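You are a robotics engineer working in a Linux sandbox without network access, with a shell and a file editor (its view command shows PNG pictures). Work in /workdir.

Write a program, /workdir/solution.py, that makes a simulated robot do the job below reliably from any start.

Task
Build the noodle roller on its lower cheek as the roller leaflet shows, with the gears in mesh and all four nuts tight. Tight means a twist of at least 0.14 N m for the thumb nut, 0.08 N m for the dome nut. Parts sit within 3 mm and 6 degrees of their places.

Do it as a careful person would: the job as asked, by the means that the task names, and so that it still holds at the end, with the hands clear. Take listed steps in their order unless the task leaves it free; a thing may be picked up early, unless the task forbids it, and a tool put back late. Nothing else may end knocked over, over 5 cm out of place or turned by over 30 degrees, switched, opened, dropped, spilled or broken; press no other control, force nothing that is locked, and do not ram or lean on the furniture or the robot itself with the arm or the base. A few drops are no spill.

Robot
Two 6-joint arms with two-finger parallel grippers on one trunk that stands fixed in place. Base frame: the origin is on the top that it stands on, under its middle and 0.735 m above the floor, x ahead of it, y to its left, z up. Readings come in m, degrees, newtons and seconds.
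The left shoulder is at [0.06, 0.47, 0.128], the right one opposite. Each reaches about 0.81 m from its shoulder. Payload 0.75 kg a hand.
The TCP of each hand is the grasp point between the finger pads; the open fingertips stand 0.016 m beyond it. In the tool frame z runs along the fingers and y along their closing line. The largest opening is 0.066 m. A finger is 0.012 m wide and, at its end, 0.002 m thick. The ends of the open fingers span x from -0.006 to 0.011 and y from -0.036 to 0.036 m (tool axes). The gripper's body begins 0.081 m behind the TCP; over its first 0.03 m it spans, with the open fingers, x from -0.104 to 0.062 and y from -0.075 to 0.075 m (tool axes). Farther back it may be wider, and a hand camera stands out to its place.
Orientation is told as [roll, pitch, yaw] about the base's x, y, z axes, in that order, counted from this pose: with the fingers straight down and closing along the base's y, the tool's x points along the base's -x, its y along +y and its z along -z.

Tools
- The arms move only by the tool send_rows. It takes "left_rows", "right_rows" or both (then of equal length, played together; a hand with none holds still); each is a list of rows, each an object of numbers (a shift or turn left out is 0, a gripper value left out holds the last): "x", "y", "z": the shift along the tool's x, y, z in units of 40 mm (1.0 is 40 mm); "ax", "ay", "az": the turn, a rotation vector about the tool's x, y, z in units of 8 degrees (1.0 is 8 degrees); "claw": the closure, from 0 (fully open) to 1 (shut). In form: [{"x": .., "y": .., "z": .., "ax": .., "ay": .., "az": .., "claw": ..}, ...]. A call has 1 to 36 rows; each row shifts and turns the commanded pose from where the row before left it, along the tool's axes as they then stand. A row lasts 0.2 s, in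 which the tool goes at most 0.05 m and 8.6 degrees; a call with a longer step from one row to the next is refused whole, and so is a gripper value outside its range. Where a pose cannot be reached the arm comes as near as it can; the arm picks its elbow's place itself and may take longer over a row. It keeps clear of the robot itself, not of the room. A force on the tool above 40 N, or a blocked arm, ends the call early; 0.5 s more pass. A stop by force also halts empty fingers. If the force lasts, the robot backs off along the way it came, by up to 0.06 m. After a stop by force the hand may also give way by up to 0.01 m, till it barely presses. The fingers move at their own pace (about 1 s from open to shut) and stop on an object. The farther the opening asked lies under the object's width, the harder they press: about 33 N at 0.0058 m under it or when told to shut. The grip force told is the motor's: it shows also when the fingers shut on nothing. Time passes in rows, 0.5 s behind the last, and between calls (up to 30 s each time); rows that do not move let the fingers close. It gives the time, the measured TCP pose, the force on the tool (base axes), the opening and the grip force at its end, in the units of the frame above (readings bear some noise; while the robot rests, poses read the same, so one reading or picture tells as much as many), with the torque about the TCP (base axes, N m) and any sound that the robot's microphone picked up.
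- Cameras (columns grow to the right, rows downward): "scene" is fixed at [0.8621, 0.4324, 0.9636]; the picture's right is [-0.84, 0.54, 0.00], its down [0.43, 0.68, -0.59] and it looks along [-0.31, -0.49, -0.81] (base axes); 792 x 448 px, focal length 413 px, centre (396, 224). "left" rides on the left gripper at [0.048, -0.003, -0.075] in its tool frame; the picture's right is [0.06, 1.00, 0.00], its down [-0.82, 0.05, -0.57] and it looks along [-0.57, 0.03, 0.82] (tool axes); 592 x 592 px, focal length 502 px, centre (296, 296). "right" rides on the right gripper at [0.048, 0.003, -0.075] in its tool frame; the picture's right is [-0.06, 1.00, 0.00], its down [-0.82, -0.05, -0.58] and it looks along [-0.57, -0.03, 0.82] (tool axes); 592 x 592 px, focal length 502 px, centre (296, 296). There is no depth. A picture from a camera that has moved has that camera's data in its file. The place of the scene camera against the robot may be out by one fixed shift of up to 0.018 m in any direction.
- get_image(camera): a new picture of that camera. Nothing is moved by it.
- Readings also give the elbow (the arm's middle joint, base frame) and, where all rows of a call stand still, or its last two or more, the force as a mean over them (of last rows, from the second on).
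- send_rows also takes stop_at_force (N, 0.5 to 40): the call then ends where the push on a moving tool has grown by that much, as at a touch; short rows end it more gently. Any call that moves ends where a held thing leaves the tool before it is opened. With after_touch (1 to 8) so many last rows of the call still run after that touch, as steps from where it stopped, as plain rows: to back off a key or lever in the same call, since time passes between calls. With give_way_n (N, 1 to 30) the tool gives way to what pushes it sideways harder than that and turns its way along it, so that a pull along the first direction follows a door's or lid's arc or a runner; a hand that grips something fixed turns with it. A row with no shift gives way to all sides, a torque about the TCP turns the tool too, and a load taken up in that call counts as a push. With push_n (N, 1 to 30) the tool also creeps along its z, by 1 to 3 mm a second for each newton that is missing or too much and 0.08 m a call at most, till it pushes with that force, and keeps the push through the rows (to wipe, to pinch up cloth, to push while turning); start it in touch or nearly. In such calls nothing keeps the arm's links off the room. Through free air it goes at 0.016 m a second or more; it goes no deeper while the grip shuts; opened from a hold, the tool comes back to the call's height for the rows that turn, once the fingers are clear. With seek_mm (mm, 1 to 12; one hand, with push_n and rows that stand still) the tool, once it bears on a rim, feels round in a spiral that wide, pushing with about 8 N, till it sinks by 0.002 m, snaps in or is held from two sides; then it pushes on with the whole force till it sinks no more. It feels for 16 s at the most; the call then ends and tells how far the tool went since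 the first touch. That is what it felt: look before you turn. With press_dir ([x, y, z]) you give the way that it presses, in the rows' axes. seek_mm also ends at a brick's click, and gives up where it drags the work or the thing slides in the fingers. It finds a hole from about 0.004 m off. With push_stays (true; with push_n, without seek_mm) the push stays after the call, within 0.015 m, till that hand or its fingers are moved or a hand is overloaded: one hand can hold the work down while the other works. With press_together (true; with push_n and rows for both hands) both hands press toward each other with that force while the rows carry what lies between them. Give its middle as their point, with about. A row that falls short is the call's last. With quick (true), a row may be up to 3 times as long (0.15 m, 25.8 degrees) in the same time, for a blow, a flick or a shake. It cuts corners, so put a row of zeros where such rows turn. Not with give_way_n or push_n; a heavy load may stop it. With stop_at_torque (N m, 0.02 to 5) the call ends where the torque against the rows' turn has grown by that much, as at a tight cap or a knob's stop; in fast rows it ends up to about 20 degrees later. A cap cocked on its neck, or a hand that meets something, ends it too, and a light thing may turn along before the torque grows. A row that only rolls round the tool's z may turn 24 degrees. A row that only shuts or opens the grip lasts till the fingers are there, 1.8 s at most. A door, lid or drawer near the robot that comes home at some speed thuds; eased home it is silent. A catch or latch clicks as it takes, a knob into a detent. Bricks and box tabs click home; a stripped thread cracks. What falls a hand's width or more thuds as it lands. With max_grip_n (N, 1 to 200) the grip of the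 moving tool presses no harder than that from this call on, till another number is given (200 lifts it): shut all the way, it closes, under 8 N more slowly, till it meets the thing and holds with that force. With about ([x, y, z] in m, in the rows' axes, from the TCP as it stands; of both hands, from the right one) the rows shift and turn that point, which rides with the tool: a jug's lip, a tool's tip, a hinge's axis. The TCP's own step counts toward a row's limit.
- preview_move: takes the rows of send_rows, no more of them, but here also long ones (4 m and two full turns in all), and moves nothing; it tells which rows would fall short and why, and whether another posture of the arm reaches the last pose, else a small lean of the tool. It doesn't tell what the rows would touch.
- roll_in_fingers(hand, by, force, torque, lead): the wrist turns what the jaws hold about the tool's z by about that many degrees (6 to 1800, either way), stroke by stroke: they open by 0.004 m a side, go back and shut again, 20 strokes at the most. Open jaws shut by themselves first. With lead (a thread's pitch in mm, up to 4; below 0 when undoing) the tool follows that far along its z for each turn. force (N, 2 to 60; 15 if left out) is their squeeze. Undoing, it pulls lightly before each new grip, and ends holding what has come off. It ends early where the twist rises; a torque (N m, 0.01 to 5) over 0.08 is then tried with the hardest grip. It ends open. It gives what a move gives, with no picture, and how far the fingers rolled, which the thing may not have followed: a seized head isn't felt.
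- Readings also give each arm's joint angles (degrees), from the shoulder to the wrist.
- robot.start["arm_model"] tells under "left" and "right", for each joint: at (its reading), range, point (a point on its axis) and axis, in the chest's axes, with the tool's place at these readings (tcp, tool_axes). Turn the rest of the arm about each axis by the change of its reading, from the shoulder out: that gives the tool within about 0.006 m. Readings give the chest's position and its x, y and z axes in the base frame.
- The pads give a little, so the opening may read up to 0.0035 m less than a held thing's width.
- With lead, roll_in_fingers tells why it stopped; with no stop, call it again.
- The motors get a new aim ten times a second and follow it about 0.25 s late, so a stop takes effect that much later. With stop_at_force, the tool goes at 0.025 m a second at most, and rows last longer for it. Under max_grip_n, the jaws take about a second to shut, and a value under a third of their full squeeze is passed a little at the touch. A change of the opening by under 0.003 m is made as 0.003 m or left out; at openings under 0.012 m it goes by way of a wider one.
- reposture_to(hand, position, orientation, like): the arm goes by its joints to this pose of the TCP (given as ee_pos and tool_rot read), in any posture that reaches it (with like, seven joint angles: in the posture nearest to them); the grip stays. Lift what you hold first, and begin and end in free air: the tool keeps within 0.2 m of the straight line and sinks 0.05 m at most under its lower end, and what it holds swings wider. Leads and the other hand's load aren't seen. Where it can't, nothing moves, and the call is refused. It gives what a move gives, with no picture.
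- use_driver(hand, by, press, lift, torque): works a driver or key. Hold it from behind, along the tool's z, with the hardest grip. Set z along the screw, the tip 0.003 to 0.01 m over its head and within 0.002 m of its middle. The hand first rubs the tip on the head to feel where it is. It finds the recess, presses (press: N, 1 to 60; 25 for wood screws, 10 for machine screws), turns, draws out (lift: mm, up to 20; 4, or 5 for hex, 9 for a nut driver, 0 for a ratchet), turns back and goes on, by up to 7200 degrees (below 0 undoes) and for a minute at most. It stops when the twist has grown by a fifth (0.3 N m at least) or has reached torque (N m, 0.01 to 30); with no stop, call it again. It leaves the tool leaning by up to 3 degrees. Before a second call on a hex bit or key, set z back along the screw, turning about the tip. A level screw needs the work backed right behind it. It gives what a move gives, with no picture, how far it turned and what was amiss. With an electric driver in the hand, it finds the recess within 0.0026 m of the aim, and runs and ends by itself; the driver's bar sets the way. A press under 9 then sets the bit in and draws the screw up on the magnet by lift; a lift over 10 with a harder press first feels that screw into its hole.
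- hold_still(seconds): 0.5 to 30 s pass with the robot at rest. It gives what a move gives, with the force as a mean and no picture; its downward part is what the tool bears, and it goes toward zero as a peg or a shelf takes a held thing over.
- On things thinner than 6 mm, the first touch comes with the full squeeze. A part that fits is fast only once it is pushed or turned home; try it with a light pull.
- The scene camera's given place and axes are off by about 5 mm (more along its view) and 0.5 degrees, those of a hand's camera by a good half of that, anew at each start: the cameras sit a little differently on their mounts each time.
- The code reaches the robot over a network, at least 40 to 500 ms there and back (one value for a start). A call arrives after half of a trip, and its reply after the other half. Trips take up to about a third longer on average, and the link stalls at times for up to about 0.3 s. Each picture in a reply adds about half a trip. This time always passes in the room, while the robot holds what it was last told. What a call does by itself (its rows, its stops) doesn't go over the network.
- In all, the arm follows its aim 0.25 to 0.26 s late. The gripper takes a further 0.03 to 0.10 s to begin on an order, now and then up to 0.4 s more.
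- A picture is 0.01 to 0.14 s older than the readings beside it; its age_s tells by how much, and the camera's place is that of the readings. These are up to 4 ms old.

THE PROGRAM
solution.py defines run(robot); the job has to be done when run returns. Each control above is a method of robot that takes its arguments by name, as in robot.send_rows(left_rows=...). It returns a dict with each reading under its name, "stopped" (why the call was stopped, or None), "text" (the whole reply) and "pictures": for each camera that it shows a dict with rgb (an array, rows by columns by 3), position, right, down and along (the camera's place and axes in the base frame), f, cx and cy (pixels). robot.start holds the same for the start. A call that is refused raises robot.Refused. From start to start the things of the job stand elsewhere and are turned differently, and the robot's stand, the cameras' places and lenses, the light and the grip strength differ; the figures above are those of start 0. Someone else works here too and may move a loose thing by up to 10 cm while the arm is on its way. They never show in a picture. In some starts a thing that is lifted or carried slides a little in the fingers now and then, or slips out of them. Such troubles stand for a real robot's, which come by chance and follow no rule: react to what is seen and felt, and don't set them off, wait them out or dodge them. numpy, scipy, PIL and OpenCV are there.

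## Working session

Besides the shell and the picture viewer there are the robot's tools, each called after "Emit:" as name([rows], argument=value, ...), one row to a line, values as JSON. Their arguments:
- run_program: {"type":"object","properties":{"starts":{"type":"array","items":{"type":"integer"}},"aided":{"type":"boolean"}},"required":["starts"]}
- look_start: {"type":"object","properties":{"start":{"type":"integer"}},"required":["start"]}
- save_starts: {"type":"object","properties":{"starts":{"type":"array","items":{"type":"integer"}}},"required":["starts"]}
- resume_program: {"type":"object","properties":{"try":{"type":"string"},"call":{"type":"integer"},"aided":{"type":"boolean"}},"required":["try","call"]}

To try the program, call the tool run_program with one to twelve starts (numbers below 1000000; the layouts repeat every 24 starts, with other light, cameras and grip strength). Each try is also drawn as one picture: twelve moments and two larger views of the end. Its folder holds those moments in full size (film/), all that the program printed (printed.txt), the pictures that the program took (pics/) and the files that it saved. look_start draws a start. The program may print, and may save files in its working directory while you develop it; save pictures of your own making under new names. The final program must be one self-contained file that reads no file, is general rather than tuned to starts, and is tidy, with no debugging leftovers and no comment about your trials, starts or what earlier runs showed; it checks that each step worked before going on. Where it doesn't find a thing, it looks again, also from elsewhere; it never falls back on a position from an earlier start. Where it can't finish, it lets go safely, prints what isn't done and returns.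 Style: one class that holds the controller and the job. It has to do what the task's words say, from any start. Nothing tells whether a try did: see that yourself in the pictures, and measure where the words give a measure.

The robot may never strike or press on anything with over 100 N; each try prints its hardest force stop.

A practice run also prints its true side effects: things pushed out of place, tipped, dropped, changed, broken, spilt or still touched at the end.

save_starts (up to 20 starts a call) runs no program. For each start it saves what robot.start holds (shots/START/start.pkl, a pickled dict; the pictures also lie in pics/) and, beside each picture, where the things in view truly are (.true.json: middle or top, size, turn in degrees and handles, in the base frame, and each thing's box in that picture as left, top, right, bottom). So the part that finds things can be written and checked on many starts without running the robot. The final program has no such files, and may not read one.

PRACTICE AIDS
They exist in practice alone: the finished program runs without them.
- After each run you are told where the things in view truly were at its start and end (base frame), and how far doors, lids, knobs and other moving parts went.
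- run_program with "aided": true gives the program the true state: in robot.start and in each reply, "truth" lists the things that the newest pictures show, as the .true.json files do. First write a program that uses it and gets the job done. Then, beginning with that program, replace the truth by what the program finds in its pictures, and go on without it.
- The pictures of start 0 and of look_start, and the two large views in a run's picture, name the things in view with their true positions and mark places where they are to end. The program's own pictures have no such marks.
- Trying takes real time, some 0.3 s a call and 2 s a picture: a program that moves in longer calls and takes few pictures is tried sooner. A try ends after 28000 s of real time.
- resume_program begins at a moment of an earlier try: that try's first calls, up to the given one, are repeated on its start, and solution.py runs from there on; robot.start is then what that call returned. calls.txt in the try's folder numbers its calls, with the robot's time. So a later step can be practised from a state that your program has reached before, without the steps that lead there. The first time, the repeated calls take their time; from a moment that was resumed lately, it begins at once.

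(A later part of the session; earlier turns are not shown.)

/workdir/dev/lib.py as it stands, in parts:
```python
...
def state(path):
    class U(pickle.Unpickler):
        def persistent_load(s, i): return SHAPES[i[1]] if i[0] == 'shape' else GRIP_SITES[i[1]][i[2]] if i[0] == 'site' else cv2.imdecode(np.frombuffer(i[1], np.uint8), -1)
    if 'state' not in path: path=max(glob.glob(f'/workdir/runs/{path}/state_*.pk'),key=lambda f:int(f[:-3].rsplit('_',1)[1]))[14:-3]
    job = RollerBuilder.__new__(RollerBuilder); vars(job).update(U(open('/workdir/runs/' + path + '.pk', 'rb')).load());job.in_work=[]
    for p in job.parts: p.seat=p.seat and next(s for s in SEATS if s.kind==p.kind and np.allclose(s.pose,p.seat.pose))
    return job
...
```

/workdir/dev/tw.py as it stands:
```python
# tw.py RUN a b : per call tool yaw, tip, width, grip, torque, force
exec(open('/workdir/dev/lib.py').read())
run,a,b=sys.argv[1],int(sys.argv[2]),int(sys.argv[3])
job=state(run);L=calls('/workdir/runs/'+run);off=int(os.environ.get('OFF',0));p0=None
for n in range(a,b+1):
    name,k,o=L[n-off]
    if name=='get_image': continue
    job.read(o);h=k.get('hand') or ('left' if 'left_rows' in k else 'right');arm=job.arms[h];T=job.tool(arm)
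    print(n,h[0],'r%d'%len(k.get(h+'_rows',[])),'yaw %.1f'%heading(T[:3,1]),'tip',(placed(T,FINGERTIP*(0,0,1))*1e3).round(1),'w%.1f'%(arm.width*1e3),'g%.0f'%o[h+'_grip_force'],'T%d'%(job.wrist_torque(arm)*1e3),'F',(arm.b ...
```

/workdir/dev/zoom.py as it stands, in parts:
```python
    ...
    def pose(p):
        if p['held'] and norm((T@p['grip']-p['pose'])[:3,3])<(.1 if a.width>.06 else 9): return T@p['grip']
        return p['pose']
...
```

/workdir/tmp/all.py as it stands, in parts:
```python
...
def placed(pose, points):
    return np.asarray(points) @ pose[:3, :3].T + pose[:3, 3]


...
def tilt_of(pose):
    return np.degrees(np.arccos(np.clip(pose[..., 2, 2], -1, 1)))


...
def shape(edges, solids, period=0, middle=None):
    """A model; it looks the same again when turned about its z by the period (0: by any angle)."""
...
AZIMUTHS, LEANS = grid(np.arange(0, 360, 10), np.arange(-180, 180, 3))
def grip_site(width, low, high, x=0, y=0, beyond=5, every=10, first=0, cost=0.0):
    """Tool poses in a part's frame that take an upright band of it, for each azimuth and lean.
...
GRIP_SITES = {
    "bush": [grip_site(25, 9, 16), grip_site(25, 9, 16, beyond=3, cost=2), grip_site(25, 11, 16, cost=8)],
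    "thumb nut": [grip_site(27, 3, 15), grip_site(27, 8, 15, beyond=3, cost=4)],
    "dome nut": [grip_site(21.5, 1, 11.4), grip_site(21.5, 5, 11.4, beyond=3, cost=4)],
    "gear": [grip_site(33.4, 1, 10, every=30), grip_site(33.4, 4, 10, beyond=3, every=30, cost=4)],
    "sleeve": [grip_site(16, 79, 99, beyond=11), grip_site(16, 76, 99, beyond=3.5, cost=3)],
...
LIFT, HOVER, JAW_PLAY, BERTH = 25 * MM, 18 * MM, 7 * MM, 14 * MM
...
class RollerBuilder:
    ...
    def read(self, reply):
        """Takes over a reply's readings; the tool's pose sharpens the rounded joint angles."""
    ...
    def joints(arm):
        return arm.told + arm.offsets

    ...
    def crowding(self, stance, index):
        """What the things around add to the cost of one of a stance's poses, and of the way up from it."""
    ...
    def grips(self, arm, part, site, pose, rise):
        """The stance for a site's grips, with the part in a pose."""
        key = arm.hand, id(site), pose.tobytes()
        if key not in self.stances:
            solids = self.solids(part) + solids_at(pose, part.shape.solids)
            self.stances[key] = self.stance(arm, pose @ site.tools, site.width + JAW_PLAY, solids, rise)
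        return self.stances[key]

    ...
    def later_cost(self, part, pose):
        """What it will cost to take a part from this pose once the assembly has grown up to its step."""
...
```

```bash
cd /workdir && cat dev/zp.py dev/lib.py; sed -n 100,223p src/b_shapes.py
```

```text
# zp.py RUN x,y,z(mm) radius(mm) cols n... : raw crops round a point (RUN:n switches the run)
exec(open('/workdir/dev/lib.py').read())
run=sys.argv[1];p=np.array(list(map(float,sys.argv[2].split(','))))*MM;r=float(sys.argv[3])*MM
S=int(os.environ.get('S',240));ims=[]
for n in sys.argv[5:]:
    if ':' in n: run,n=n.split(':')
    ims.append(label(crop(loadview(f'/workdir/runs/{run}/v/{int(n):04d}'),p,r,S,gamma=.8),n))
mont(ims,int(sys.argv[4]))
import glob,pickle,json,sys,time,os
_t=''.join(open(_f).read() for _f in sorted(glob.glob('/workdir/src/*.py')));open('/workdir/tmp/all.py','w').write(_t);exec(compile(_t,'/workdir/tmp/all.py','exec'))
np.set_printoptions(linewidth=200,suppress=True,precision=2)
def dots(im,px,col=(255,0,0),sc=1,o=(0,0),r=10):
    for u in px: cv2.circle(im,tuple((((u-o+.5)*sc-.5)*16).astype(int).tolist()),r,col,-1,16,4)
def mont(ims,cols,out='/workdir/tmp/a.jpg'):
    H=max(i.shape[0] for i in ims);W=max(i.shape[1] for i in ims);g=np.zeros((-(-len(ims)//cols)*H,cols*W,3),np.uint8)
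    for k,i in enumerate(ims): g[k//cols*H:k//cols*H+i.shape[0],k%cols*W:k%cols*W+i.shape[1]]=i
    cv2.imwrite(out,g)
def label(im,t,y=12): cv2.putText(im,t,(2,y),0,.4,(0,0,0),3);cv2.putText(im,t,(2,y),0,.4,(0,255,255),1);return im
def truth(s):
    th=json.load(open(f'/workdir/shots/{s%24}/pics/000_scene.true.json'))['things'];T={t['name']:t for t in th}
    uc=np.array(T['upper cheek']['centre']);d=uc-T['short roller']['centre'];B=spin('z',heading(d)-heading(np.array([-3.5,555])));o=uc-placed(B,[.061,.2645,0])
    return shift(o[0],o[1])@B,th
def loadview(n):
    n=n.rsplit('.',1)[0] if n.endswith(('.pk','.jpg')) else n
    v=Record(**pickle.load(open(n+'.pk','rb')));v.rgb=cv2.imread(n+'.jpg')[...,::-1].copy();v.free=cv2.imdecode(v.free,0);v.name=n;v.movers=[];v.blockers=getattr(v,"blockers",[]);return v
def calls(run):
    f=open(run+'/calls.pk','rb');L=[]
    while True:
        try: L.append(pickle.load(f))
        except Exception: return L
def bgr(v): return v.rgb[...,::-1].copy()
def overlay(v,items,im=None,col=(255,0,0),sc=1,o=(0,0),r=9):
    im=bgr(v) if im is None else im
    for e,p in items: dots(im,outline_in(v,SHAPES[e].edges if isinstance(e,str) else e,p).pixels,col,sc,o,r)
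    return im
def LOG(*a,quiet=None):
    if a: print(*a)
import traceback
def WHY(): return sys.exc_info()[1] if isinstance(sys.exc_info()[1], Trouble) else 'Error '+traceback.format_exc()
CHECK=lambda *a:0
def DIFF(pivot, a, b): return untwist(inverse(pivot) @ a @ inverse(b) @ pivot) * np.repeat([57.3, 1e3], 3)
def offline(run,relocate=True,upto=None):
    L=calls(run);st=dict(L[0][2]);s=int(run.rsplit('start',1)[1])
    V=[loadview(f) for f in sorted(glob.glob(run+'/v/*.pk'))[:upto]]
    st['pictures']={h:dict(right=[1,0,0],down=[0,1,0],along=[0,0,1],position=[0,0,0]) for h in HANDS}
    job=RollerBuilder(Record(start=st));job.base=V[0].base;job.fixtures+=V[0].fixtures;job.truth=st.get('truth');job.leaflet=V[0].fixtures[0]
    for k,p in KIT_PLACES: job.add(k,shift(*np.array(p)*MM))
    for v in V:
        a=job.arms[v.arm.hand];v.saved=v.arm
        for k in('offsets','base','mount','first_mount'):
            if hasattr(v.arm,k): setattr(a,k,getattr(v.arm,k))
        v.arm=a
    job.views=V
    for v in V: v.pose=v.arm.base@forward(v.arm,v.told+v.arm.offsets)@v.arm.mount
    if relocate:
        if '/009_' in run or '/010_' in run:
            S=pickle.load(open(f'/workdir/shots/{s}/start.pkl','rb'));j0=RollerBuilder(Record(start=S))
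            for h,a in job.arms.items():
                ms=np.array([locate_mount(v,j0.arms[h].mount) for v in V[:28] if v.arm is a]);a.first_mount=np.median(ms,0);a.mdev=norm(ms[:,:3,3]-a.first_mount[:3,3])*1e3
            for v in V: job.sight(v,1.5)
            for a in job.arms.values(): job.calibrate(a)
        for v in V: job.sight(v,.5)
        for a in job.arms.values(): job.calibrate(a);a.misfit=norm(job.misfit[:-12].reshape(-1,6))
    return job

def cached(run):
    f=run+'/cache.pk'
    if not os.path.exists(f):
        job=offline(run);pickle.dump(({h:{k:getattr(a,k) for k in('offsets','base','mount','first_mount')} for h,a in job.arms.items()},[v.pose for v in job.views]),open(f,'wb'));return job
    job=offline(run,False);A,P=pickle.load(open(f,'rb'))
    for h in A: vars(job.arms[h]).update(A[h])
    for v,p in zip(job.views,P): v.pose=p
    return job
def trueK(job,th=None):
    T=[t for t in job.truth if t['name'] in('upper cheek','short roller','long roller')];P=np.array([t['centre'][:2] for t in T])
    Q=np.array([{'u':(61,265),'s':(60,-290),'l':(60,-210)}[t['name'][0]] for t in T])*MM
    p,q=(P-P.mean(0))@[1,1j],(Q-Q.mean(0))@[1,1j]
    return shift(*Q.mean(0))@spin('z',np.angle((q*p.conj()).sum(),deg=True))@shift(*-P.mean(0))
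def crop(v,p,r,size=220,items=(),gamma=1):
    c=project(v,p);R=r*v.focal/norm(p-v.pose[:3,3]);sc=size/2/R;o=c-R
    im=cv2.warpAffine(bgr(v),np.array([[sc,0,(.5-o[0])*sc-.5],[0,sc,(.5-o[1])*sc-.5]]),(size,size),flags=cv2.INTER_CUBIC)
    im=(255*(im/255)**gamma).astype(np.uint8)
    return overlay(v,items,im,(0,0,255),sc,o,6)
def leads(r):
    "per call: (hand, told before, told after, cmd, previous row cmd)"
    L=calls(r);job=offline(r,False,1);X=[]
    for name,k,o in L[1:]:
        if name=='get_image': continue
        b={h:a.told for h,a in job.arms.items()};job.read(o)
        for h,a in job.arms.items():
            if name=='reposture_to' and k['hand']==h: a.aim=frame(Rotation.from_euler('xyz',k['orientation'],degrees=True).as_matrix()*(-1,1,-1),k['position']);a.ok=1
            for w in k.get(h+'_rows',[]): p=a.aim;a.aim=a.aim@twist(np.r_[np.radians([8*w.get(n,0) for n in('ax','ay','az')]),[.04*w.get(n,0) for n in 'xyz']])
            if 'x' in k.get(h+'_rows',[{}])[0] and hasattr(a,'ok'): X.append(Record(h=h,q0=b[h],q=a.told,c=backward(a,a.aim),c0=backward(a,p),n=len(k[h+'_rows']),g=jacobian(a,a.told,(0,0,-.1))[5],a=a))
    return X
def state(path):
    class U(pickle.Unpickler):
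        def persistent_load(s, i): return SHAPES[i[1]] if i[0] == 'shape' else GRIP_SITES[i[1]][i[2]] if i[0] == 'site' else cv2.imdecode(np.frombuffer(i[1], np.uint8), -1)
    if 'state' not in path: path=max(glob.glob(f'/workdir/runs/{path}/state_*.pk'),key=lambda f:int(f[:-3].rsplit('_',1)[1]))[14:-3]
    job = RollerBuilder.__new__(RollerBuilder); vars(job).update(U(open('/workdir/runs/' + path + '.pk', 'rb')).load());job.in_work=[]
    for p in job.parts: p.seat=p.seat and next(s for s in SEATS if s.kind==p.kind and np.allclose(s.pose,p.seat.pose))
    return job
def layout(s):
    D=pickle.load(open(f'/workdir/lay/{s}.pk','rb'));job=RollerBuilder(Record(start=pickle.load(open(f'/workdir/shots/{s}/start.pkl','rb'))))
    for h,a in job.arms.items(): vars(a).update(D['arms'][h]);a.told=PARKED.copy()
    for k,p in D['parts']: job.add(k,p)
    job.leaflet,job.base=D['leaflet'],D['base'];job.fixtures.append(job.leaflet)
    for a in job.arms.values(): a.posts=[job.viewpoint(a,ASSEMBLY_MIDDLE,-SIDE[a.hand]*w,62,d) for w,d in POSTS]
    return job
def aims(run,n):
    "commanded poses (base frame) of each row of call n"
    L=calls('/workdir/runs/'+run);A={}
    for i,(name,k,o) in enumerate(L[:n+1]):
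        if name=='reposture_to': A[k['hand']]=frame(Rotation.from_euler('xyz',k['orientation'],degrees=True).as_matrix()*(-1,1,-1),k['position'])
        for h in A:
            out=[]
            for w in k.get(h+'_rows',[]): A[h]=A[h]@twist(np.r_[np.radians([8*w.get(c,0) for c in('ax','ay','az')]),[.04*w.get(c,0) for c in 'xyz']]);out.append(A[h])
            if i==n and out: return np.array(out)
def surveyed(run):
    "first checkpoint with its survey views"
    f=min(glob.glob(f'/workdir/runs/{run}/state_*.pk'),key=lambda f:int(f[:-3].rsplit('_',1)[1]));job=state(f[14:-3]);n=int(f[:-3].rsplit('_',1)[1])
    job.views=[loadview(f) for f in sorted(glob.glob(f'/workdir/runs/{run}/v/*.pk')) if int(f[-7:-3])<=n]
    for v in job.views: a=v.arm=job.arms[v.arm.hand];v.pose=a.base@forward(a,v.told+a.offsets)@a.mount
    return job
def at(run,n):
    "job from the last checkpoint before call n, with the arms at call n"
    S=sorted(int(f[:-3].rsplit('_',1)[1]) for f in glob.glob(f'/workdir/runs/{run}/state_*'));job=state(f'{run}/state_{max(s for s in S if s<=n)}')
    job.L=calls('/workdir/runs/'+run);job.read(next(c[2] for c in job.L[n::-1] if c[0]!='get_image'));return job
CHEEK_SOLIDS = [block((-24, -72, 0), (24, 72, 10)), block((-14, -82, 0), (14, 82, 10)),
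                block((24, -21, 0), (76, 21, 10)), block((76, -46, 0), (86, 46, 10))]
CHEEK_EDGES = prism(CHEEK_OUTLINE, 0, 10, spacing=2.5, ends=(False, True))
BUSH_HOLES = [sample for axle in AXLES for sample in mouth(circle(9.77, *axle, 24), 10, 1)]

SHAPES = {
    "lower cheek": shape(CHEEK_EDGES + BUSH_HOLES, CHEEK_SOLIDS, 360),
    "rod": shape(turned([(3.9, 0), (3.9, 120.8), (2.7, 122)], count=24, ends=(False, True)), [drum(4, 0, 121.3)]),
    "upper cheek": shape(
        CHEEK_EDGES + BUSH_HOLES + [sample for rod in RODS for sample in mouth(circle(5.15, *rod, 16), 10, 1)],
        CHEEK_SOLIDS, 360, (17, 0, 5)),
    "bush": shape(
        prism(circle(12.53), 9, 16) + turned([(8, 0), (8.9, 0.9), (8.9, 9)])
        + mouth(circle(7.1, count=24), 16, 1) + mouth(circle(6.7, count=24), 0, -1),
        [drum(12.5, 9, 16), drum(8.9, 0.7, 9)]),
    "thumb nut": shape(
        prism(circle(13.5), 4, 15) + prism(circle(8, count=24), 0, 4)
        + mouth(circle(4.35, count=16), 15, 1) + mouth(circle(4.9, count=16), 0, -1),
        [drum(13.5, 4, 15), drum(8, 0, 4)]),
    "dome nut": shape(
        prism(circle(10.8), 0.4, 11.4) + turned([(10.4, 11.4), (8.4, 16), (4.3, 19.1)], ends=(False, True))
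        + mouth(circle(3.8, count=16), 0, -1), [drum(10.8, 0.4, 11.4), drum(8.4, 11.4, 16), drum(4.3, 16, 19)]),
    "gear": shape(
        prism(gear_outline(), 0, 10) + mouth(square(8.35), 10, 1) + mouth(square(8.35), 0, -1),
        [drum(11.6, 0, 10)] + [solid for angle in range(0, 180, 30)
                               for solid in solids_at(spin("z", angle), [block((-15.3, -1.7, 0), (15.3, 1.7, 10))])],
        90),
    "crank": shape(
        prism(circle(9.5), 0, 16) + prism(rectangle(0, 60, -5.55, 5.55), 11.6, 15.6)
        + turned([(4.6, 16), (8.1, 21), (8.1, 42), (4.6, 46.2)], 55)
        + mouth(square(8.4), 16, 1) + mouth(square(8.4), 0, -1),
        [drum(9.5, 0, 16), block((7, -5.5, 11.6), (60, 5.5, 15.6)), drum(8, 21, 42, 55), drum(4.6, 16, 46, 55)],
        360, (18, 0, 13)),
    "sleeve": shape(
        prism(circle(7.95, count=32), 0, 99, spacing=3) + mouth(circle(4.55, count=16), 99, 1)
        + mouth(circle(4.55, count=16), 0, -1), [drum(8, 0, 99)]),
    "short roller": roller_shape(134),
    "long roller": roller_shape(149, 159),
}
GEAR_HOLE = shape(mouth(square(8.35), 10, 1, 0.8) + mouth(square(8.35), 0, -1, 0.8), SHAPES["gear"].solids)
LEAFLET = shape(mouth(rectangle(-305, 0, -211, 211), 0, 1, spacing=8), [block((-305, -211, -4), (0, 211, 0))])
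LEAFLET_SLOPE = 60.6
BOARD_LINE = np.array(mouth(rectangle(-65.5, 236.2, -365.7, 366.2), 11.75, 1, spacing=5))
BOARD = block((-80, -380, 0), (250, 380, 12))
FIXTURES = [BOARD, block((40, -312, 12), (80, -188, 28)), drum(4, 12, 29, 169, 275),
            block((160, 323, 12), (180, 335, 24)), block((10, 182, 12), (50, 198, 26)),
            block((10, 332, 12), (50, 348, 26)), block((101, 235, 12), (115, 295, 26)),
            *[drum(4, 12, 34, -35, y) for y in (-190, -250, -310)],
            *[drum(5.5, 12, 24, x, side * y) for x, y in ((91.5, 30), (-30, 50), (0, 88)) for side in (-1, 1)]]
KIT_PLACES = [("lower cheek", (0, 0, 12)), ("upper cheek", (30, 265, 26)), ("long roller", (60, -210, 14.3)),
              ("short roller", (60, -290, 14.3)), ("sleeve", (-35, -190, 12)), ("sleeve", (-35, -250, 12)),
              ("sleeve", (-35, -310, 12)), *[("rod", (*rod, 22)) for rod in RODS]]


# ---------------------------------------------------------------- grips and seats (mm)

AZIMUTHS, LEANS = grid(np.arange(0, 360, 10), np.arange(-180, 180, 3))


def grip_site(width, low, high, x=0, y=0, beyond=5, every=10, first=0, cost=0.0):
    """Tool poses in a part's frame that take an upright band of it, for each azimuth and lean.

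    Their blindness tells how far the part's foot is out of the hand camera's sight.
    """
    sine, cosine = np.sin(np.radians(LEANS)), np.cos(np.radians(LEANS))
    height = (low + high) / 2 - np.clip(2 * cosine, -1, 1) * ((high - low) / 2 - 1.2 - 5 * np.abs(sine))
    tools = (shift(x * MM, y * MM) @ spin("z", AZIMUTHS) @ shift(beyond * sine * MM, 0, height * MM)
             @ leaning(0, LEANS) @ shift(*-FINGERTIP))
    foot = inverse(tools @ shift(0.048, 0, -0.075) @ spin("y", -35))[:, :3, 3]
    return Record(width=width * MM, tools=tools, centre=np.array([x, y, (low + high) / 2]) * MM,
                  blindness=0.2 * np.maximum(np.degrees(np.arccos(unit(foot)[:, 2])) - 22, 0),
                  cost=np.where((AZIMUTHS - first) % every, np.inf, cost))


JOURNAL, BARREL = grip_site(12, 106, 123, beyond=7), grip_site(28, 60, 80, beyond=9, cost=20)
GRIP_SITES = {
    "bush": [grip_site(25, 9, 16), grip_site(25, 9, 16, beyond=3, cost=2), grip_site(25, 11, 16, cost=8)],
    "thumb nut": [grip_site(27, 3, 15), grip_site(27, 8, 15, beyond=3, cost=4)],
    "dome nut": [grip_site(21.5, 1, 11.4), grip_site(21.5, 5, 11.4, beyond=3, cost=4)],
    "gear": [grip_site(33.4, 1, 10, every=30), grip_site(33.4, 4, 10, beyond=3, every=30, cost=4)],
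    "sleeve": [grip_site(16, 79, 99, beyond=11), grip_site(16, 76, 99, beyond=3.5, cost=3)],
    "short roller": [JOURNAL, BARREL],
    "long roller": [JOURNAL, BARREL],
    "crank": [grip_site(19, 2, 16, beyond=7), grip_site(16.2, 23, 42, x=55, beyond=9, cost=3),
              grip_site(19, 0, 11, beyond=3, cost=3), grip_site(16.2, 21, 42, x=55, beyond=3.5, cost=4)],
    "upper cheek": ([grip_site(42, -4, 10, x=x, every=180, cost=(x - 17) / 4) for x in (32, 37, 44, 52)]
                    + [grip_site(48, -4, 10, y=side * y, every=180, first=90, cost=cost)
                       for side in (-1, 1) for y, cost in ((30, 13), (34, 8.5), (41, 10), (50, 12.5))]
                    + [grip_site(42, 0, 10, x=34, every=180, cost=10)]
                    + [grip_site(48, 0, 10, y=y, every=180, first=90, cost=14) for y in (-32, 32)]),
}


THREADS = {"thumb nut": Record(pitch=1.25 * MM, top=15 * MM, width=27 * MM, twist=0.14),
           "dome nut": Record(pitch=1.0 * MM, top=11.4 * MM, width=21.6 * MM, twist=0.08)}
THREAD_START = 3.5 * MM
BITES = np.array([13, 10, 8.5, 7, 5.5]) * MM
KNOB = GRIP_SITES["crank"][1]
FRAMEWORK = ("lower cheek", "rod", "sleeve", "upper cheek")
KEYED = ("gear", "crank")
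TURNING = KEYED + ("short roller", "long roller")


def seat(kind, place, height, depth, mate, yaw=0):
    """Where a part ends in the assembly, how far above that it first meets its mate, and the mate's kind.

    Its spare is the height at which it may be let go.
    """
    return Record(kind=kind, pose=shift(*np.array([*place, height]) * MM) @ spin("z", yaw), depth=depth * MM, mate=mate,
                  spare=(depth - 3 if kind in THREADS else 1.5) * MM)


ROD_ENDS = 23 * MM
SEATS = [
    *[seat("bush", axle, 13, 9, "lower cheek") for axle in AXLES],
    seat("short roller", SHORT_AXLE, 16, 13, "bush", yaw=15), seat("long roller", LONG_AXLE, 16, 13, "bush"),
    *[seat("sleeve", rod, 22, 122, "rod") for rod in RODS],
    seat("upper cheek", (0, 0), 121, 54, "lower cheek"),
    seat("bush", SHORT_AXLE, 122, 28, "short roller"), seat("bush", LONG_AXLE, 122, 53, "long roller"),
    *[seat("thumb nut", rod, 131, 13, "rod") for rod in RODS],
    seat("gear", SHORT_AXLE, 139, 11, "short roller", yaw=15), seat("gear", LONG_AXLE, 139, 36, "long roller"),
    seat("crank", LONG_AXLE, 149, 26, "long roller", yaw=180),
    seat("dome nut", LONG_AXLE, 165, 10, "long roller"),
]
```

```bash
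cd /workdir && cat > tmp/q.py <<'E'
exec(open('/workdir/dev/lib.py').read())
for n in ('027_start94/state_91','027_start94/state_313','027_start94/state_956','027_start94/state_1407'):
    job=state(n)
    for p in job.parts:
        if p.kind=='gear' and p.home is None: print(n,placed(p.pose,p.shape.middle)*1e3,tilt_of(p.pose),p.pose[:3,2])
for h,a in job.arms.items(): print(h,placed(a.base,a.shoulder),a.offsets)
print(placed(job.base,[[.668,.045,.013],[.673,.04,.011]]))
E
OMP_NUM_THREADS=1 python3 tmp/q.py; ls runs/027_start94/v | grep -E '^09[5-9].*jpg' | tr '\n' ' '; grep -n -E 'ATTITUDES|RESTS|HOPELESS =|TIGHT_COST =|REGRIP_COST =' src/*.py | head
```

```text
027_start94/state_91 [134.15 -80.87  17.  ] 0.0 [0. 0. 1.]
027_start94/state_91 [257.61  12.51  13.65] 31.912433249879243 [0.53 0.01 0.85]
027_start94/state_313 [134.15 -80.87  17.  ] 0.0 [0. 0. 1.]
027_start94/state_313 [257.61  12.51  13.65] 31.912433249879243 [0.53 0.01 0.85]
027_start94/state_956 [257.61  12.51  13.65] 31.912433249879243 [0.53 0.01 0.85]
027_start94/state_1407 [263.33   8.28  11.99] 23.936659980058632 [0.41 0.   0.91]
left [-0.37  0.4   0.13] [ 0.87 -0.11 -0.07 -2.89  0.44 -3.43]
right [-0.32 -0.53  0.13] [-0.57  0.1   0.07  1.94  0.9   4.18]
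[[0.24 0.01 0.01]
 [0.25 0.01 0.01]]
0955.jpg 0956.jpg 0962.jpg 0972.jpg 0975.jpg 0978.jpg 0981.jpg 0984.jpg 0987.jpg 0990.jpg 0993.jpg 0996.jpg 0999.jpg src/c_vision.py:597:ATTITUDES = {
src/c_vision.py:606:RESTS = {**dict.fromkeys(["bush", "thumb nut", "dome nut", "sleeve", "gear"], [np.eye(4)] + ON_SIDE),
src/d_control.py:10:REGRIP_COST, TIGHT_COST, SWING_COST, HOPELESS = 8.0, 25.0, 25.0, 120.0
src/e_finding.py:30:                if kind in ATTITUDES:
src/e_finding.py:31:                    fits = [search(shape, ATTITUDES[kind][stage], views, place, reach, solids, grounds)]
src/f_planning.py:98:            poses = [resting(part.shape, attitude, spot) for attitude in RESTS[part.kind]]
```

```bash
cd /workdir && S=380 OMP_NUM_THREADS=1 python3 dev/zp.py 027_start94 258,12,14 60 4 962 972 975 978; OMP_NUM_THREADS=1 python3 dev/tw.py 027_start94 957 970 | cut -c1-220 | head -30
```

```text
957 r r23 yaw 77.9 tip [  23.6 -608.2  358.4] w40.3 g0 T93 F [ 4. -0.  5.] t1901
958 r r1 yaw 77.7 tip [  23.1 -608.3  357.8] w65.9 g0 T77 F [ 5. -1.  5.] t1902
959 l r1 yaw 40.6 tip [-100.7  131.6  182.4] w45.1 g0 T-18 F [ 5. -4.  2.] t1904
960 l r35 yaw 49.3 tip [265.5  11.1  41.9] w45.1 g0 T-21 F [-16.   6.   1.] t1913
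961 l r4 yaw 49.0 tip [265.2  11.   35.4] w45.1 g0 T-20 F [-15.   5.   2.] t1915
963 l r5 yaw 46.0 tip [264.6  10.4  20.2] w45.1 g0 T53 F [ 5. -2.  0.] t1918
964 l r4 yaw 45.9 tip [263.5  10.5  20.7] w45.1 g0 T-36 F [-15.   5.   2.] t1920
965 l r4 yaw 45.9 tip [262.6  10.2  20.8] w45.1 g0 T-36 F [-16.   6.   3.] t1921
966 l r4 yaw 45.5 tip [263.1   9.9  18.3] w45.1 g0 T-18 F [-15.   5.   3.] t1923
967 l r4 yaw 45.8 tip [263.4  10.6  18. ] w45.1 g0 T-47 F [-14.   5.   2.] t1925
968 l r1 yaw 45.6 tip [263.   10.4  18.2] w27.8 g33 T-100 F [-15.   6.   3.] t1926
969 l r1 yaw 46.0 tip [263.8  10.5  18.1] w34.8 g0 T-2 F [-6.  2.  2.] t1928
970 l r28 yaw -149.9 tip [236.2  64.8 168.8] w34.8 g0 T-67 F [-15.   5.  -2.] t1935
```

View /workdir/tmp/a.jpg

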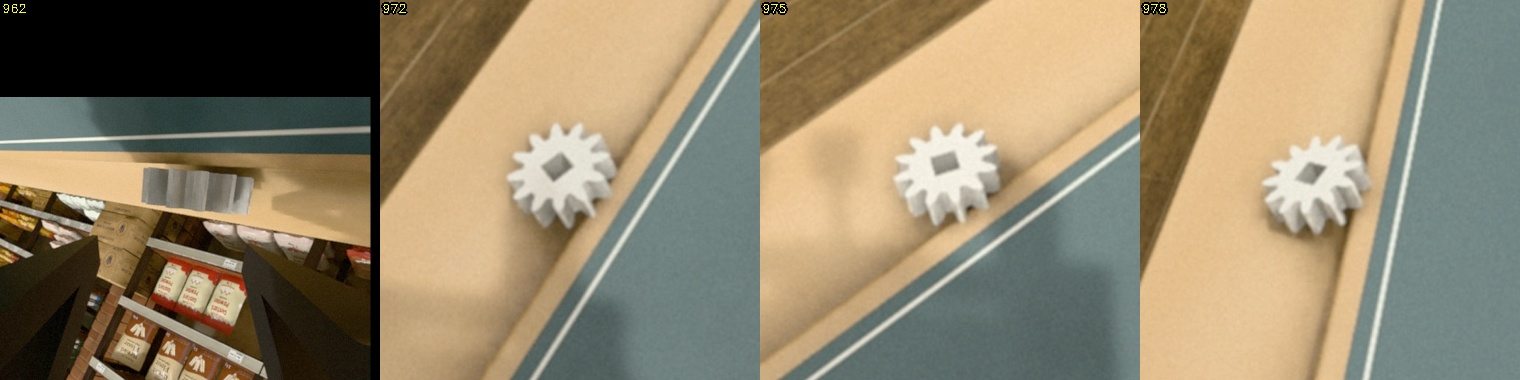

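```bash
cd /workdir && cat src/d_control.py
```

```text
# ---------------------------------------------------------------- the job

SURVEY = [(30, 50, 15, 0), (-10, -20, 35, 10), (-50, 190, 15, 0), (-70, 370, 15, 0), (70, 390, 15, 0),
          (220, 370, 10, 10), (220, 200, 10, 15), (210, 30, 10, 20), (40, 30, 0, 35), (220, 120, -25, 35),
          (210, 330, 25, 30), (40, 400, 30, 25), (-70, 340, -20, 25), (-30, 150, -30, 30)]
POSTS = [(0, 0.3), (-30, 0.3), (0, 0.36), (-30, 0.38)]
LIFT, HOVER, JAW_PLAY, BERTH = 25 * MM, 18 * MM, 7 * MM, 14 * MM
REGRIP_COST, TIGHT_COST, SWING_COST, HOPELESS = 8.0, 25.0, 25.0, 120.0
ASIDES = np.array([0, 0, 1.2, -1.2, 2.2, -2.2]) * MM
LIKELY_SHARE, SURE_SHARE = 0.59, 0.67
MISHAPS, MOST_MOVES = 5, 16
WARNINGS = ("out of reach", "leant on something")
ASSEMBLY_MIDDLE = np.array([15, 0, 95]) * MM


class Trouble(Exception):
    """A step did not work."""


class RollerBuilder:
    def __init__(self, robot):
        self.robot = robot
        self.arms, self.parts, self.views, self.fixtures = {}, [], [], list(FIXTURES)
        self.assembly, self.stances, self.failures = np.eye(4), {}, []
        self.in_work, self.last_moved, self.chance = [], None, np.random.default_rng(0)
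        for hand in HANDS:
            model = robot.start["arm_model"][hand]
            self.arms[hand] = Record(
                hand=hand, shoulder=np.round(robot.start["chest position"], 3) + model["point"][1], base=np.eye(4),
                offsets=np.zeros(6), friction=np.zeros((6, 2)), doubt=FRICTION_DOUBT, held=None)
        self.read(robot.start)
        for hand, arm in self.arms.items():
            arm.aim = forward(arm, arm.told)
            arm.mount = inverse(arm.aim) @ picture_pose(robot.start["pictures"][hand])

    # ------------------------------------------------------------ moving

    def read(self, reply):
        """Takes over a reply's readings; the tool's pose sharpens the rounded joint angles."""
        self.reply = reply
        for hand, arm in self.arms.items():
            told = np.delete(reply[f"{hand}_joint angles"], 2)
            tool = forward(arm, told)
            turn = Rotation.from_euler("xyz", reply[f"{hand}_tool_rot"], degrees=True).as_matrix() * (-1, 1, -1)
            miss = np.r_[Rotation.from_matrix(turn @ tool[:3, :3].T).as_rotvec(), reply[f"{hand}_ee_pos"] - tool[:3, 3]]
            weights = 1 / np.repeat([6e-4, 0.12 * MM], 3)
            slopes = jacobian(arm, told) * weights[:, None]
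            arm.told = told + np.linalg.solve(slopes.T @ slopes + np.eye(6) / 0.03 ** 2, slopes.T @ (miss * weights))
            arm.width, arm.squeeze = reply[f"{hand}_width"], reply[f"{hand}_grip_force"]

    @staticmethod
    def joints(arm):
        return arm.told + arm.offsets

    def other(self, arm):
        return self.arms[HANDS[arm.hand == "left"]]

    def tool(self, arm):
        return arm.base @ forward(arm, self.joints(arm))

    @staticmethod
    def solve(arm, poses):
        return backward(arm, inverse(arm.base) @ poses)

    @staticmethod
    def margin(arm, joints):
        return np.minimum(joint_margin(joints), joint_margin(joints - arm.offsets))

    @staticmethod
    def rows_to(arm, aim):
        """Rows that command a pose in the base frame, or else an opening of the jaws."""
        if np.isscalar(aim):
            return [{"claw": float(np.clip(1 - aim / 0.066, 0, 1))}]
        rows, start, change = [], arm.aim, untwist(inverse(arm.aim) @ aim)
        fastest = 8.4 if norm(np.delete(change, 2)) > 1e-7 else 23.9
        for share in np.linspace(0, 1, 2 + int(max(np.divide(gap(start, aim), (0.045, fastest)))))[1:]:
            step = untwist(inverse(arm.aim) @ start @ twist(change * share))
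            values = np.r_[np.degrees(step[:3]) / 8, step[3:] / 0.04].round(5)
            rows.append(dict(zip(("ax", "ay", "az", "x", "y", "z"), values.tolist())))
            arm.aim = arm.aim @ twist(step)
        return rows

    def send(self, arm, aims, **options):
        """Commands a series of poses and openings."""
        self.last_moved, rows = arm, [row for aim in aims for row in self.rows_to(arm, aim)]
        for first in range(0, len(rows), 36):
            self.read(self.robot.send_rows(**{f"{arm.hand}_rows": rows[first:first + 36]}, **options))
            warnings = [words for words in WARNINGS if words in self.reply["text"] and "x" in rows[-1]]
            amiss = self.reply["stopped"] or ", ".join(warnings)
            if amiss:
                arm.aim, arm.in_step, self.other(arm).in_step = forward(arm, arm.told), False, False
                raise Trouble(f"the {arm.hand} arm reported: {amiss}")

    def synchronise(self, arm):
        """Makes the commanded pose known again by commanding it outright; for free air only."""
        turn = Rotation.from_matrix(arm.aim[:3, :3] * (-1, 1, -1)).as_euler("xyz", degrees=True)
        self.read(self.robot.reposture_to(hand=arm.hand, position=arm.aim[:3, 3].tolist(), orientation=turn.tolist(),
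                                          like=np.insert(arm.told, 2, 0).tolist()))
        arm.in_step = True

    def regain(self, arm):
        """After a stop: rises a little from where the hand has got to."""
        if not arm.in_step:
            arm.aim = shift(z=3 * MM) @ self.aim_for(arm, self.joints(arm))
            self.synchronise(arm)

    @staticmethod
    def aim_for(arm, joints, slack=0, push=0):
        """The pose to command: as far past the joint angles as weight and friction hold each joint back.

        slack tells how each joint is moving, from -1 to 1; push is the downward force that the tool is to exert.
        """
        lever = jacobian(arm, joints, (0, 0, -0.1))[5]
        lead = LEAD + LEAD_PER_LEVER * lever + (DEAD_BAND - BAND_PER_LEVER * lever) * slack
        lead += (arm.friction[:, 0] * (1 - slack) + arm.friction[:, 1] * (1 + slack)) / 2
        lead -= np.degrees(push * jacobian(arm, joints, FINGERTIP * (0, 0, 1))[5]) / STIFFNESS
        return forward(arm, joints - arm.offsets + lead)

    def follow(self, arm, path, push=None, point=FINGERTIP):
        """Runs through joint angles. Without a push the tool is in free air, and the friction is learnt.

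        In free air a nearly straight arm comes to rest at a sure height only while it stretches, so it ends
        by righting the tool a little about a point.
        """
        slopes = jacobian(arm, path[-1], point)
        stretch = np.linalg.solve(slopes, np.r_[0.7 * slopes[:3, 1], 0, 0, 0])
        if push is None and stretch[2] < -1:
            path = [*path[:-1], *(path[-1] - back * (stretch + SAG / 4) for back in (2, 2, 1, 0))]
        start = before = self.joints(arm)
        slack, aims = np.zeros(6), []
        for joints in path:
            slack, before = np.clip(slack + (joints - before) / LEAST_MOTION, -1, 1), joints
            aims.append(self.aim_for(arm, joints, slack, push or 0))
        self.send(arm, aims)
        miss = before - self.joints(arm)
        miss -= stretch * (stretch @ miss) / (stretch @ stretch + 1)
        if push is None and np.abs(miss).max() < 1.8:
            self.learn(arm, slack, miss, np.maximum(np.abs(self.joints(arm) - start), np.ptp(path, axis=0) - 0.5))

    @staticmethod
    def learn(arm, slack, miss, motion):
        """Kalman step for how far each joint has to be overdriven backward and forward."""
        forgotten = min(1.0, 0.03 + motion[:5].max() / 50)
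        doubt, ways = arm.doubt + forgotten * (FRICTION_DOUBT - arm.doubt), np.c_[1 - slack, 1 + slack] / 2
        driven, stuck = ~STICKY | (np.abs(slack) > 0.8), STICKY & (motion < 0.03)
        shared = (doubt * ways[:, None]).sum(2)
        gain = shared * (driven / ((shared * ways).sum(1) + AIM_NOISE ** 2))[:, None]
        arm.friction = np.clip(arm.friction + gain * (miss + 0.15 * slack * stuck)[:, None], -1, 1)
        arm.doubt = doubt - (gain * ~stuck[:, None])[:, :, None] * shared[:, None]

    def line(self, arm, poses, point):
        """Joint angles for tool poses; a sticky joint is left alone where the others can place the point."""
        path, weights = [self.joints(arm)], 1 / np.r_[[np.radians(0.35)] * 3, 0.1 * MM, 0.1 * MM, 0.4 * MM]
        for exact in self.solve(arm, np.array(poses)):
            slopes, kept, best = jacobian(arm, exact, point) * weights[:, None], np.zeros(6, bool), exact
            for joint in (2, 0, 1):
                kept[joint] = True
                change = (path[-1] - exact) * kept
                change[~kept] = np.linalg.lstsq(slopes[:, ~kept], -slopes @ change, rcond=None)[0]
                kept[joint] = norm(slopes @ change) < 1.5
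                best = exact + change if kept[joint] else best
            path.append(best)
        return path[1:]

    def glide(self, arm, goal, step=8 * MM, point=FINGERTIP, push=None):
        """Goes to a pose, a point of the tool moving straight in steps of at most this length."""
        start = self.tool(arm) @ shift(*point)
        change = untwist(inverse(start) @ goal @ shift(*point))
        count = int(max(norm(change[3:]), 0.15 * norm(change[:3])) / step) + 1
        poses = [start @ twist(change * (k + 1) / count) @ shift(*-point) for k in range(count)]
        self.follow(arm, self.line(arm, poses, point), push, point)

    def settle(self, arm, goal, point=FINGERTIP):
        """Corrects the tool's pose until the sticky joints are right and a point of the tool is in its place."""
        held_up = 0
        for attempt in range(9):
            wanted = self.line(arm, [goal], point)[0] - self.joints(arm)
            miss = placed(goal, point) - placed(self.tool(arm), point)
            if norm(miss) < (0.9 + attempt / 10) * MM and (attempt > 3 or np.abs(wanted[STICKY]).max() < 0.06):
                return
            held_up = held_up + 1 if miss[2] < -4.5 * MM else 0
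            if held_up > 3:
                raise Trouble(f"the {arm.hand} hand has come down on something")
            self.glide(arm, goal, point=point)

    def jaws(self, arm, opening, **options):
        self.send(arm, [opening], **options)

    def open_for(self, arm, tool, width):
        """Opens the jaws as far beyond a part's width as there is room for in a pose."""
        joints, solids = self.solve(arm, tool), self.obstacles(arm)
        roomy = (width + play for play in (0.018, 0.012) if self.room(arm, joints, solids, width + play) > 0)
        self.jaws(arm, next(roomy, width + JAW_PLAY), max_grip_n=200)

    # ------------------------------------------------------------ keeping clear

    def solids(self, *skipped):
        """Everything that stands on the table."""
        return self.fixtures + [solid for part in self.parts if not part.holder and all(part is not s for s in skipped)
                                for solid in solids_at(part.pose, part.shape.solids)]

    def body(self, arm, joints=None, opening=None):
        joints = self.joints(arm) if joints is None else joints
        return solids_at(arm.base, arm_solids(arm, joints, opening or arm.width))

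    def obstacles(self, arm, *skipped):
        return self.solids(*skipped) + self.body(self.other(arm))

    @staticmethod
    def room(arm, joints, solids, opening, load=np.zeros((0, 3)), caution=1.0):
        """How much room the arm has, with the points of a load in its tool frame."""
        elbow, wrist, tool = (arm.base @ link for link in links(arm, joints))
        limbs = np.vstack([placed(elbow, UPPER_ARM_BALLS), np.linspace(elbow[:3, 3], wrist[:3, 3], 10)])
        return min(clearance(limbs, LIMB_RADII + caution * 3 * MM, solids),
                   clearance(placed(tool, np.vstack([hand_points(opening), load])),
                             np.r_[caution * HAND_MARGIN, np.zeros(len(load))], solids))

    @staticmethod
    def between(arm, start, goal, distance=0.036, angle=7.5):
        """A straight way in joint space, in steps of at most this size, without its start."""
        poses = forward(arm, np.linspace(start, goal, 9))
        count = max(max(d / distance, a / angle) for d, a in map(gap, poses, poses[1:])) * 8
        return np.linspace(start, goal, int(count) + 2)[1:]

    def passage(self, arm, ends, berth):
        """A test of straight ways in joint space; only what is near at one of the ends is given less berth there."""
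        load = placed(arm.held.grip, arm.held.shape.points) if arm.held else np.zeros((0, 3))
        places, everything = forward(arm, ends)[:, :3, 3], self.obstacles(arm)

        def room(joints, solids):
            return self.room(arm, joints, solids, arm.width, load)

        def droop(joints):
            """How far a roller is tilted in the way in which its weight can turn it between the fingers."""
            tool = forward(arm, joints)
            return np.abs(np.cross((tool @ arm.held.grip)[:, :3, 2], tool[:, :3, 1])[:, 2]).max()

        def clear(joints):
            widening = berth / 0.12 * np.maximum(norm(forward(arm, joints)[:3, 3] - places) - 0.015, 0) - MM
            return room(joints, everything) > berth or all(
                room(joints, solids) > min(berth, *widening + spare) for spare, solids in groups.items())

        def free(a, b):
            steps = self.between(arm, a, b, 0.008, 4)
            if arm.held and "roller" in arm.held.kind and droop(steps) > max(0.35, droop(ends) + 0.05):
                return False
            return all(clear(joints) for first in (4, 0, 2, 6, 1, 3, 5, 7) for joints in steps[first::8])

        groups = {}
        for solid in everything:
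            groups.setdefault(tuple(room(end, [solid]) for end in ends), []).append(solid)
        return free

    def exits(self, arm, joints):
        """Ways straight up from a pose, as far as the arm reaches and nothing comes nearer."""
        solids, ways = self.obstacles(arm), [[joints]]
        spare = min(BERTH, self.room(arm, joints, solids, arm.width) - MM)
        for higher in self.solve(arm, shift(z=np.arange(1, 8) * 0.025) @ arm.base @ forward(arm, joints)):
            if self.margin(arm, higher) < 1 or self.room(arm, higher, solids, arm.width) < spare:
                break
            ways.append(ways[-1] + [higher])
        return ways

    def fits_in(self, arm, joints):
        return self.margin(arm, joints) > -7 and self.room(arm, joints, self.solids(), arm.width, caution=0) > -4 * MM

    def route(self, arm, goal, berth):
        """Corners of a free way to the goal, or None: ways branch out from both ends until two of them meet."""
        ends = np.array([self.joints(arm), goal])
        free, trees, chance = self.passage(arm, ends, berth), [self.exits(arm, end) for end in ends], self.chance

        def pairs():
            yield from sorted(product(*trees), key=lambda pair: len(pair[0]) ** 2 + len(pair[1]) ** 2)
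            for side in np.arange(800) % 2:
                way = trees[side][chance.integers(len(trees[side]))]
                corner = way[-1] + chance.normal((0, -5, 3, 0, 0, 0), (4, 4, 7, 9, 9, 15)) * chance.uniform(0.3, 2.5)
                if self.margin(arm, corner) > 1 and free(way[-1], corner):
                    trees[side].append(way + [corner])
                    highest = sorted(trees[1 - side], key=lambda other: -forward(arm, other[-1])[2, 3])
                    for other in highest[0], highest[chance.integers(len(highest))]:
                        yield (other, trees[1][-1]) if side else (trees[0][-1], other)

        for out, back in pairs():
            if free(out[-1], back[-1]):
                way, rest = out[:1], out[1:] + back[::-1]
                while rest:
                    rest = rest[next((k for k in range(len(rest) - 1, 0, -1) if free(way[-1], rest[k])), 0):]
                    way.append(rest.pop(0))
                return way
        return None

    def travel(self, arm, goal):
        self.regain(arm)
        if not self.fits_in(arm, goal) or self.room(arm, goal, self.body(self.other(arm)), arm.width) < 0:
            raise Trouble(f"the {arm.hand} arm cannot go there")
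        way = self.route(arm, goal, BERTH) or self.route(arm, goal, 0.6 * BERTH) or self.route(arm, goal, 0.3 * BERTH)
        if way is None:
            raise Trouble(f"the {arm.hand} arm finds no free way")
        self.follow(arm, np.vstack([self.between(arm, a, b) for a, b in zip(way, way[1:])]))

    def park(self, arm):
        if np.abs(self.joints(arm) - PARKED)[:3].max() > 6:
            self.travel(arm, np.r_[PARKED[:5], self.joints(arm)[5]])

    def make_way(self, arm, *tools):
        """Sends the other hand to watch the assembly from a post that is clear of these poses of this hand."""
        def clear(joints, post):
            return self.room(arm, joints, self.body(other, post), FULL_OPENING, caution=5) > 0.01

        other, work = self.other(arm), self.solve(arm, np.array(tools))
        post = next((post for post in other.posts if all(clear(joints, post) for joints in work)), PARKED)
        if np.abs(self.joints(other) - post).max() > 4:
            if not clear(self.joints(arm), post):
                self.park(arm)
            self.travel(other, post)
        if other.width < FULL_OPENING - 2 * MM:
            self.jaws(other, FULL_OPENING)

    # ------------------------------------------------------------ looking

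    def snapshot(self, arm):
        view = make_view(self.robot.get_image(camera=arm.hand)["pictures"][arm.hand], self.tool(arm) @ arm.mount)
        view.arm, view.told, view.blockers = arm, arm.told, self.body(self.other(arm))
        mask_fingers(view, arm.mount, arm.width + (MM if arm.held else 0))
        return view

    def viewpoint(self, arm, target, swing, slant, distance, lowest=0.0):
        """Joint angles that aim the camera at a point, or None.

        It looks as nearly as it can at this slant from straight down, and swung aside from the arm's direction.
        """
        direction = spin("z", heading(target - placed(arm.base, arm.shoulder)) + swing) @ spin("y", 180 - slant)
        poses = leaning(*grid(np.arange(0, 360, 10), np.arange(-60, 90, 5)))
        cameras = poses @ arm.mount @ spin("x", 6)
        poses[:, :3, 3] = target - cameras[:, :3, 2] * distance - cameras[:, :3, 3]
        joints = self.solve(arm, poses)
        cost = np.degrees(np.arccos(np.clip(cameras[:, :3, 2] @ direction[:3, 2], -1, 1)))
        cost += 0.04 * np.abs(joints - self.joints(arm)).sum(1)
        usable, solids = np.flatnonzero((self.margin(arm, joints) > 2) & (poses[:, 2, 3] > lowest)), self.obstacles(arm)
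        return next((joints[index] for index in sorted(usable, key=cost.item)
                     if self.room(arm, joints[index], solids, FULL_OPENING) > 0.012), None)

    def look(self, arm, *aim, **options):
        """Takes a picture from a viewpoint; None where the arm does not get there."""
        joints = self.viewpoint(arm, *aim, **options)
        if joints is None:
            return None
        try:
            self.travel(arm, joints)
            self.jaws(arm, FULL_OPENING)
        except Trouble:
            LOG('TROUBLE look', WHY())
            self.regain(arm)
            return None
        return self.snapshot(arm)

    def sight(self, view, doubt):
        """Locates a hand camera's view on the board and keeps that for the arm's calibration."""
        cheeks = [part.pose for part in self.parts if "cheek" in part.kind and not part.holder]
        view.located, view.information = locate_camera(view, cheeks, self.solids(), doubt)

    def calibrate(self, arm):
        """Fits the joints' offsets, the arm's place and the camera's turn to the located views."""
        views = [view for view in self.views if view.arm is arm]
        told, seen = np.array([view.told for view in views]), inverse(np.array([view.located for view in views]))
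        floor = np.diag(np.repeat([np.radians(0.05), 0.2 * MM], 3) ** 2)
        weights = [np.linalg.cholesky(inverse(4 * inverse(view.information + np.eye(6)) + floor)).T for view in views]
        scales = np.r_[[3] * 6, np.radians([0.35, 0.35, 0]), 0.02, 0.02, 0.003, np.radians([0.3, 0.3])]

        def misfit(values):
            change = values * scales
            arm.offsets, arm.base = change[:6], self.base @ about(arm.shoulder, twist(change[6:12]))
            arm.mount = about(FINGERTIP, twist(np.r_[change[12:], 0, 0, 0, 0])) @ arm.first_mount
            off = seen @ arm.base @ forward(arm, told + arm.offsets) @ arm.mount
            off = np.c_[Rotation.from_matrix(off[:, :3, :3]).as_rotvec(), off[:, :3, 3]]
            return np.r_[(weights @ off[..., None]).ravel(), values]

        values = least_squares(misfit, 0 * scales, loss="soft_l1").x
        misfit(least_squares(misfit, values, loss="cauchy", f_scale=2).x)
        for view in views:
            view.pose = arm.base @ forward(arm, view.told + arm.offsets) @ arm.mount

    def find_bench(self):
        """Moves the hands out of the scene camera's way and finds the board and the leaflet."""
        for arm in self.arms.values():
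            way = [arm.told, arm.told - (0, 16, 0, 0, 0, 0), PARKED]
            self.follow(arm, np.vstack([self.between(arm, a, b) for a, b in zip(way, way[1:])]))
            self.synchronise(arm)
        picture = self.robot.get_image(camera="scene")["pictures"]["scene"]
        given = picture_pose(picture)
        self.scene = make_view(picture, given)
        board, match = find_board(self.scene)
        if match < 0.5:
            raise Trouble("the roller board is not to be seen")
        for kind, place in KIT_PLACES:
            self.add(kind, shift(*np.array(place) * MM))
        self.scene.pose = inverse(board) @ given
        self.sight(self.scene, 1)
        self.scene.pose = self.scene.located
        board = given @ inverse(self.scene.pose)
        self.base = inverse(shift(*board[:2, 3]) @ spin("z", yaw_of(board)))
        self.leaflet, = solids_at(find_leaflet(self.scene)[0], LEAFLET.solids)
        self.fixtures.append(self.leaflet)
        for arm in self.arms.values():
            arm.base = self.base

    def add(self, kind, pose):
        """Notes a part; home is its pose in the assembly, once it belongs to that."""
        home = pose if kind in ("lower cheek", "rod") else None
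        self.parts.append(Record(kind=kind, shape=SHAPES[kind], pose=pose, holder=None, seat=None, home=home,
                                 tight=False, least_share=0.4 if kind in ("thumb nut", "crank") else 0.52))

    def survey(self, arm):
        """Photographs the arm's half of the table, and calibrates the arm on these pictures."""
        side, given_mount, views = -SIDE[arm.hand], arm.mount, []
        for number, (x, y, swing, slant) in enumerate(SURVEY):
            target = np.array([x, side * y, 15]) * MM
            view = self.look(arm, target, side * swing, slant, 0.1 + 0.25 / np.cos(np.radians(slant)), lowest=0.22)
            if view is None:
                continue
            views.append(view)
            arm.first_mount = locate_mount(views, given_mount)
            self.sight(view, 5 if number < 2 else 1.5)
            self.views.append(view)
            self.calibrate(arm)
        self.park(arm)
        posts = [self.viewpoint(arm, ASSEMBLY_MIDDLE, side * swing, 62, distance) for swing, distance in POSTS]
        arm.posts = [post for post in posts if post is not None]
```

```bash
cd /workdir && cat > tmp/q.py <<'E'
exec(open('/workdir/dev/lib.py').read())
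for n in ('027_start94/state_313','027_start94/state_956','027_start94/state_1407'):
    job=state(n);job.stances={};job.failures=[]
    p=max((p for p in job.parts if p.kind=='gear' and p.home is None),key=lambda p:p.pose[0,3])
    print(n,'later',job.later_cost(p,p.pose))
    for arm in job.arms.values():
      for site in GRIP_SITES['gear']+[grip_site(33,1,10),grip_site(33,4,10,beyond=3)]:
        st=job.grips(arm,p,site,p.pose,LIFT)
        c=st.cost+site.cost;ok=np.flatnonzero(np.isfinite(c))
        tot=np.array([c[i]+job.crowding(st,i) for i in ok])
        print(arm.hand,len(ok),np.isfinite(tot).sum(),[(int(AZIMUTHS[ok[i]]),int(LEANS[ok[i]]),round(float(tot[i])),int(st.joints[ok[i]][2]),int(180-tilt_of(p.pose@site.tools[ok[i]]))) for i in np.argsort(tot)[:4] if np.isfinite(tot[i])])
E
OMP_NUM_THREADS=1 python3 tmp/q.py
```

```text
027_start94/state_313 later 18.86275319079786
left 13 1 [(60, -75, 42, 35, 55)]
left 14 2 [(60, -75, 19, 35, 55), (60, -78, 44, 41, 57)]
left 27 1 [(60, -75, 17, 35, 55)]
left 30 2 [(60, -75, 15, 35, 55), (60, -78, 40, 41, 57)]
right 0 0 []
right 0 0 []
right 0 0 []
right 0 0 []
027_start94/state_956 later 18.86275319079786
left 13 1 [(60, -75, 42, 35, 55)]
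left 14 2 [(60, -75, 19, 35, 55), (60, -78, 44, 41, 57)]
left 27 1 [(60, -75, 17, 35, 55)]
left 30 2 [(60, -75, 15, 35, 55), (60, -78, 40, 41, 57)]
right 0 0 []
right 0 0 []
right 0 0 []
right 0 0 []
027_start94/state_1407 later 120.0
left 4 0 []
left 6 0 []
left 16 1 [(70, -72, 39, 37, 55)]
left 23 2 [(70, -75, 37, 43, 58), (70, -72, 38, 38, 55)]
right 0 0 []
right 0 0 []
right 0 0 []
right 0 0 []
```

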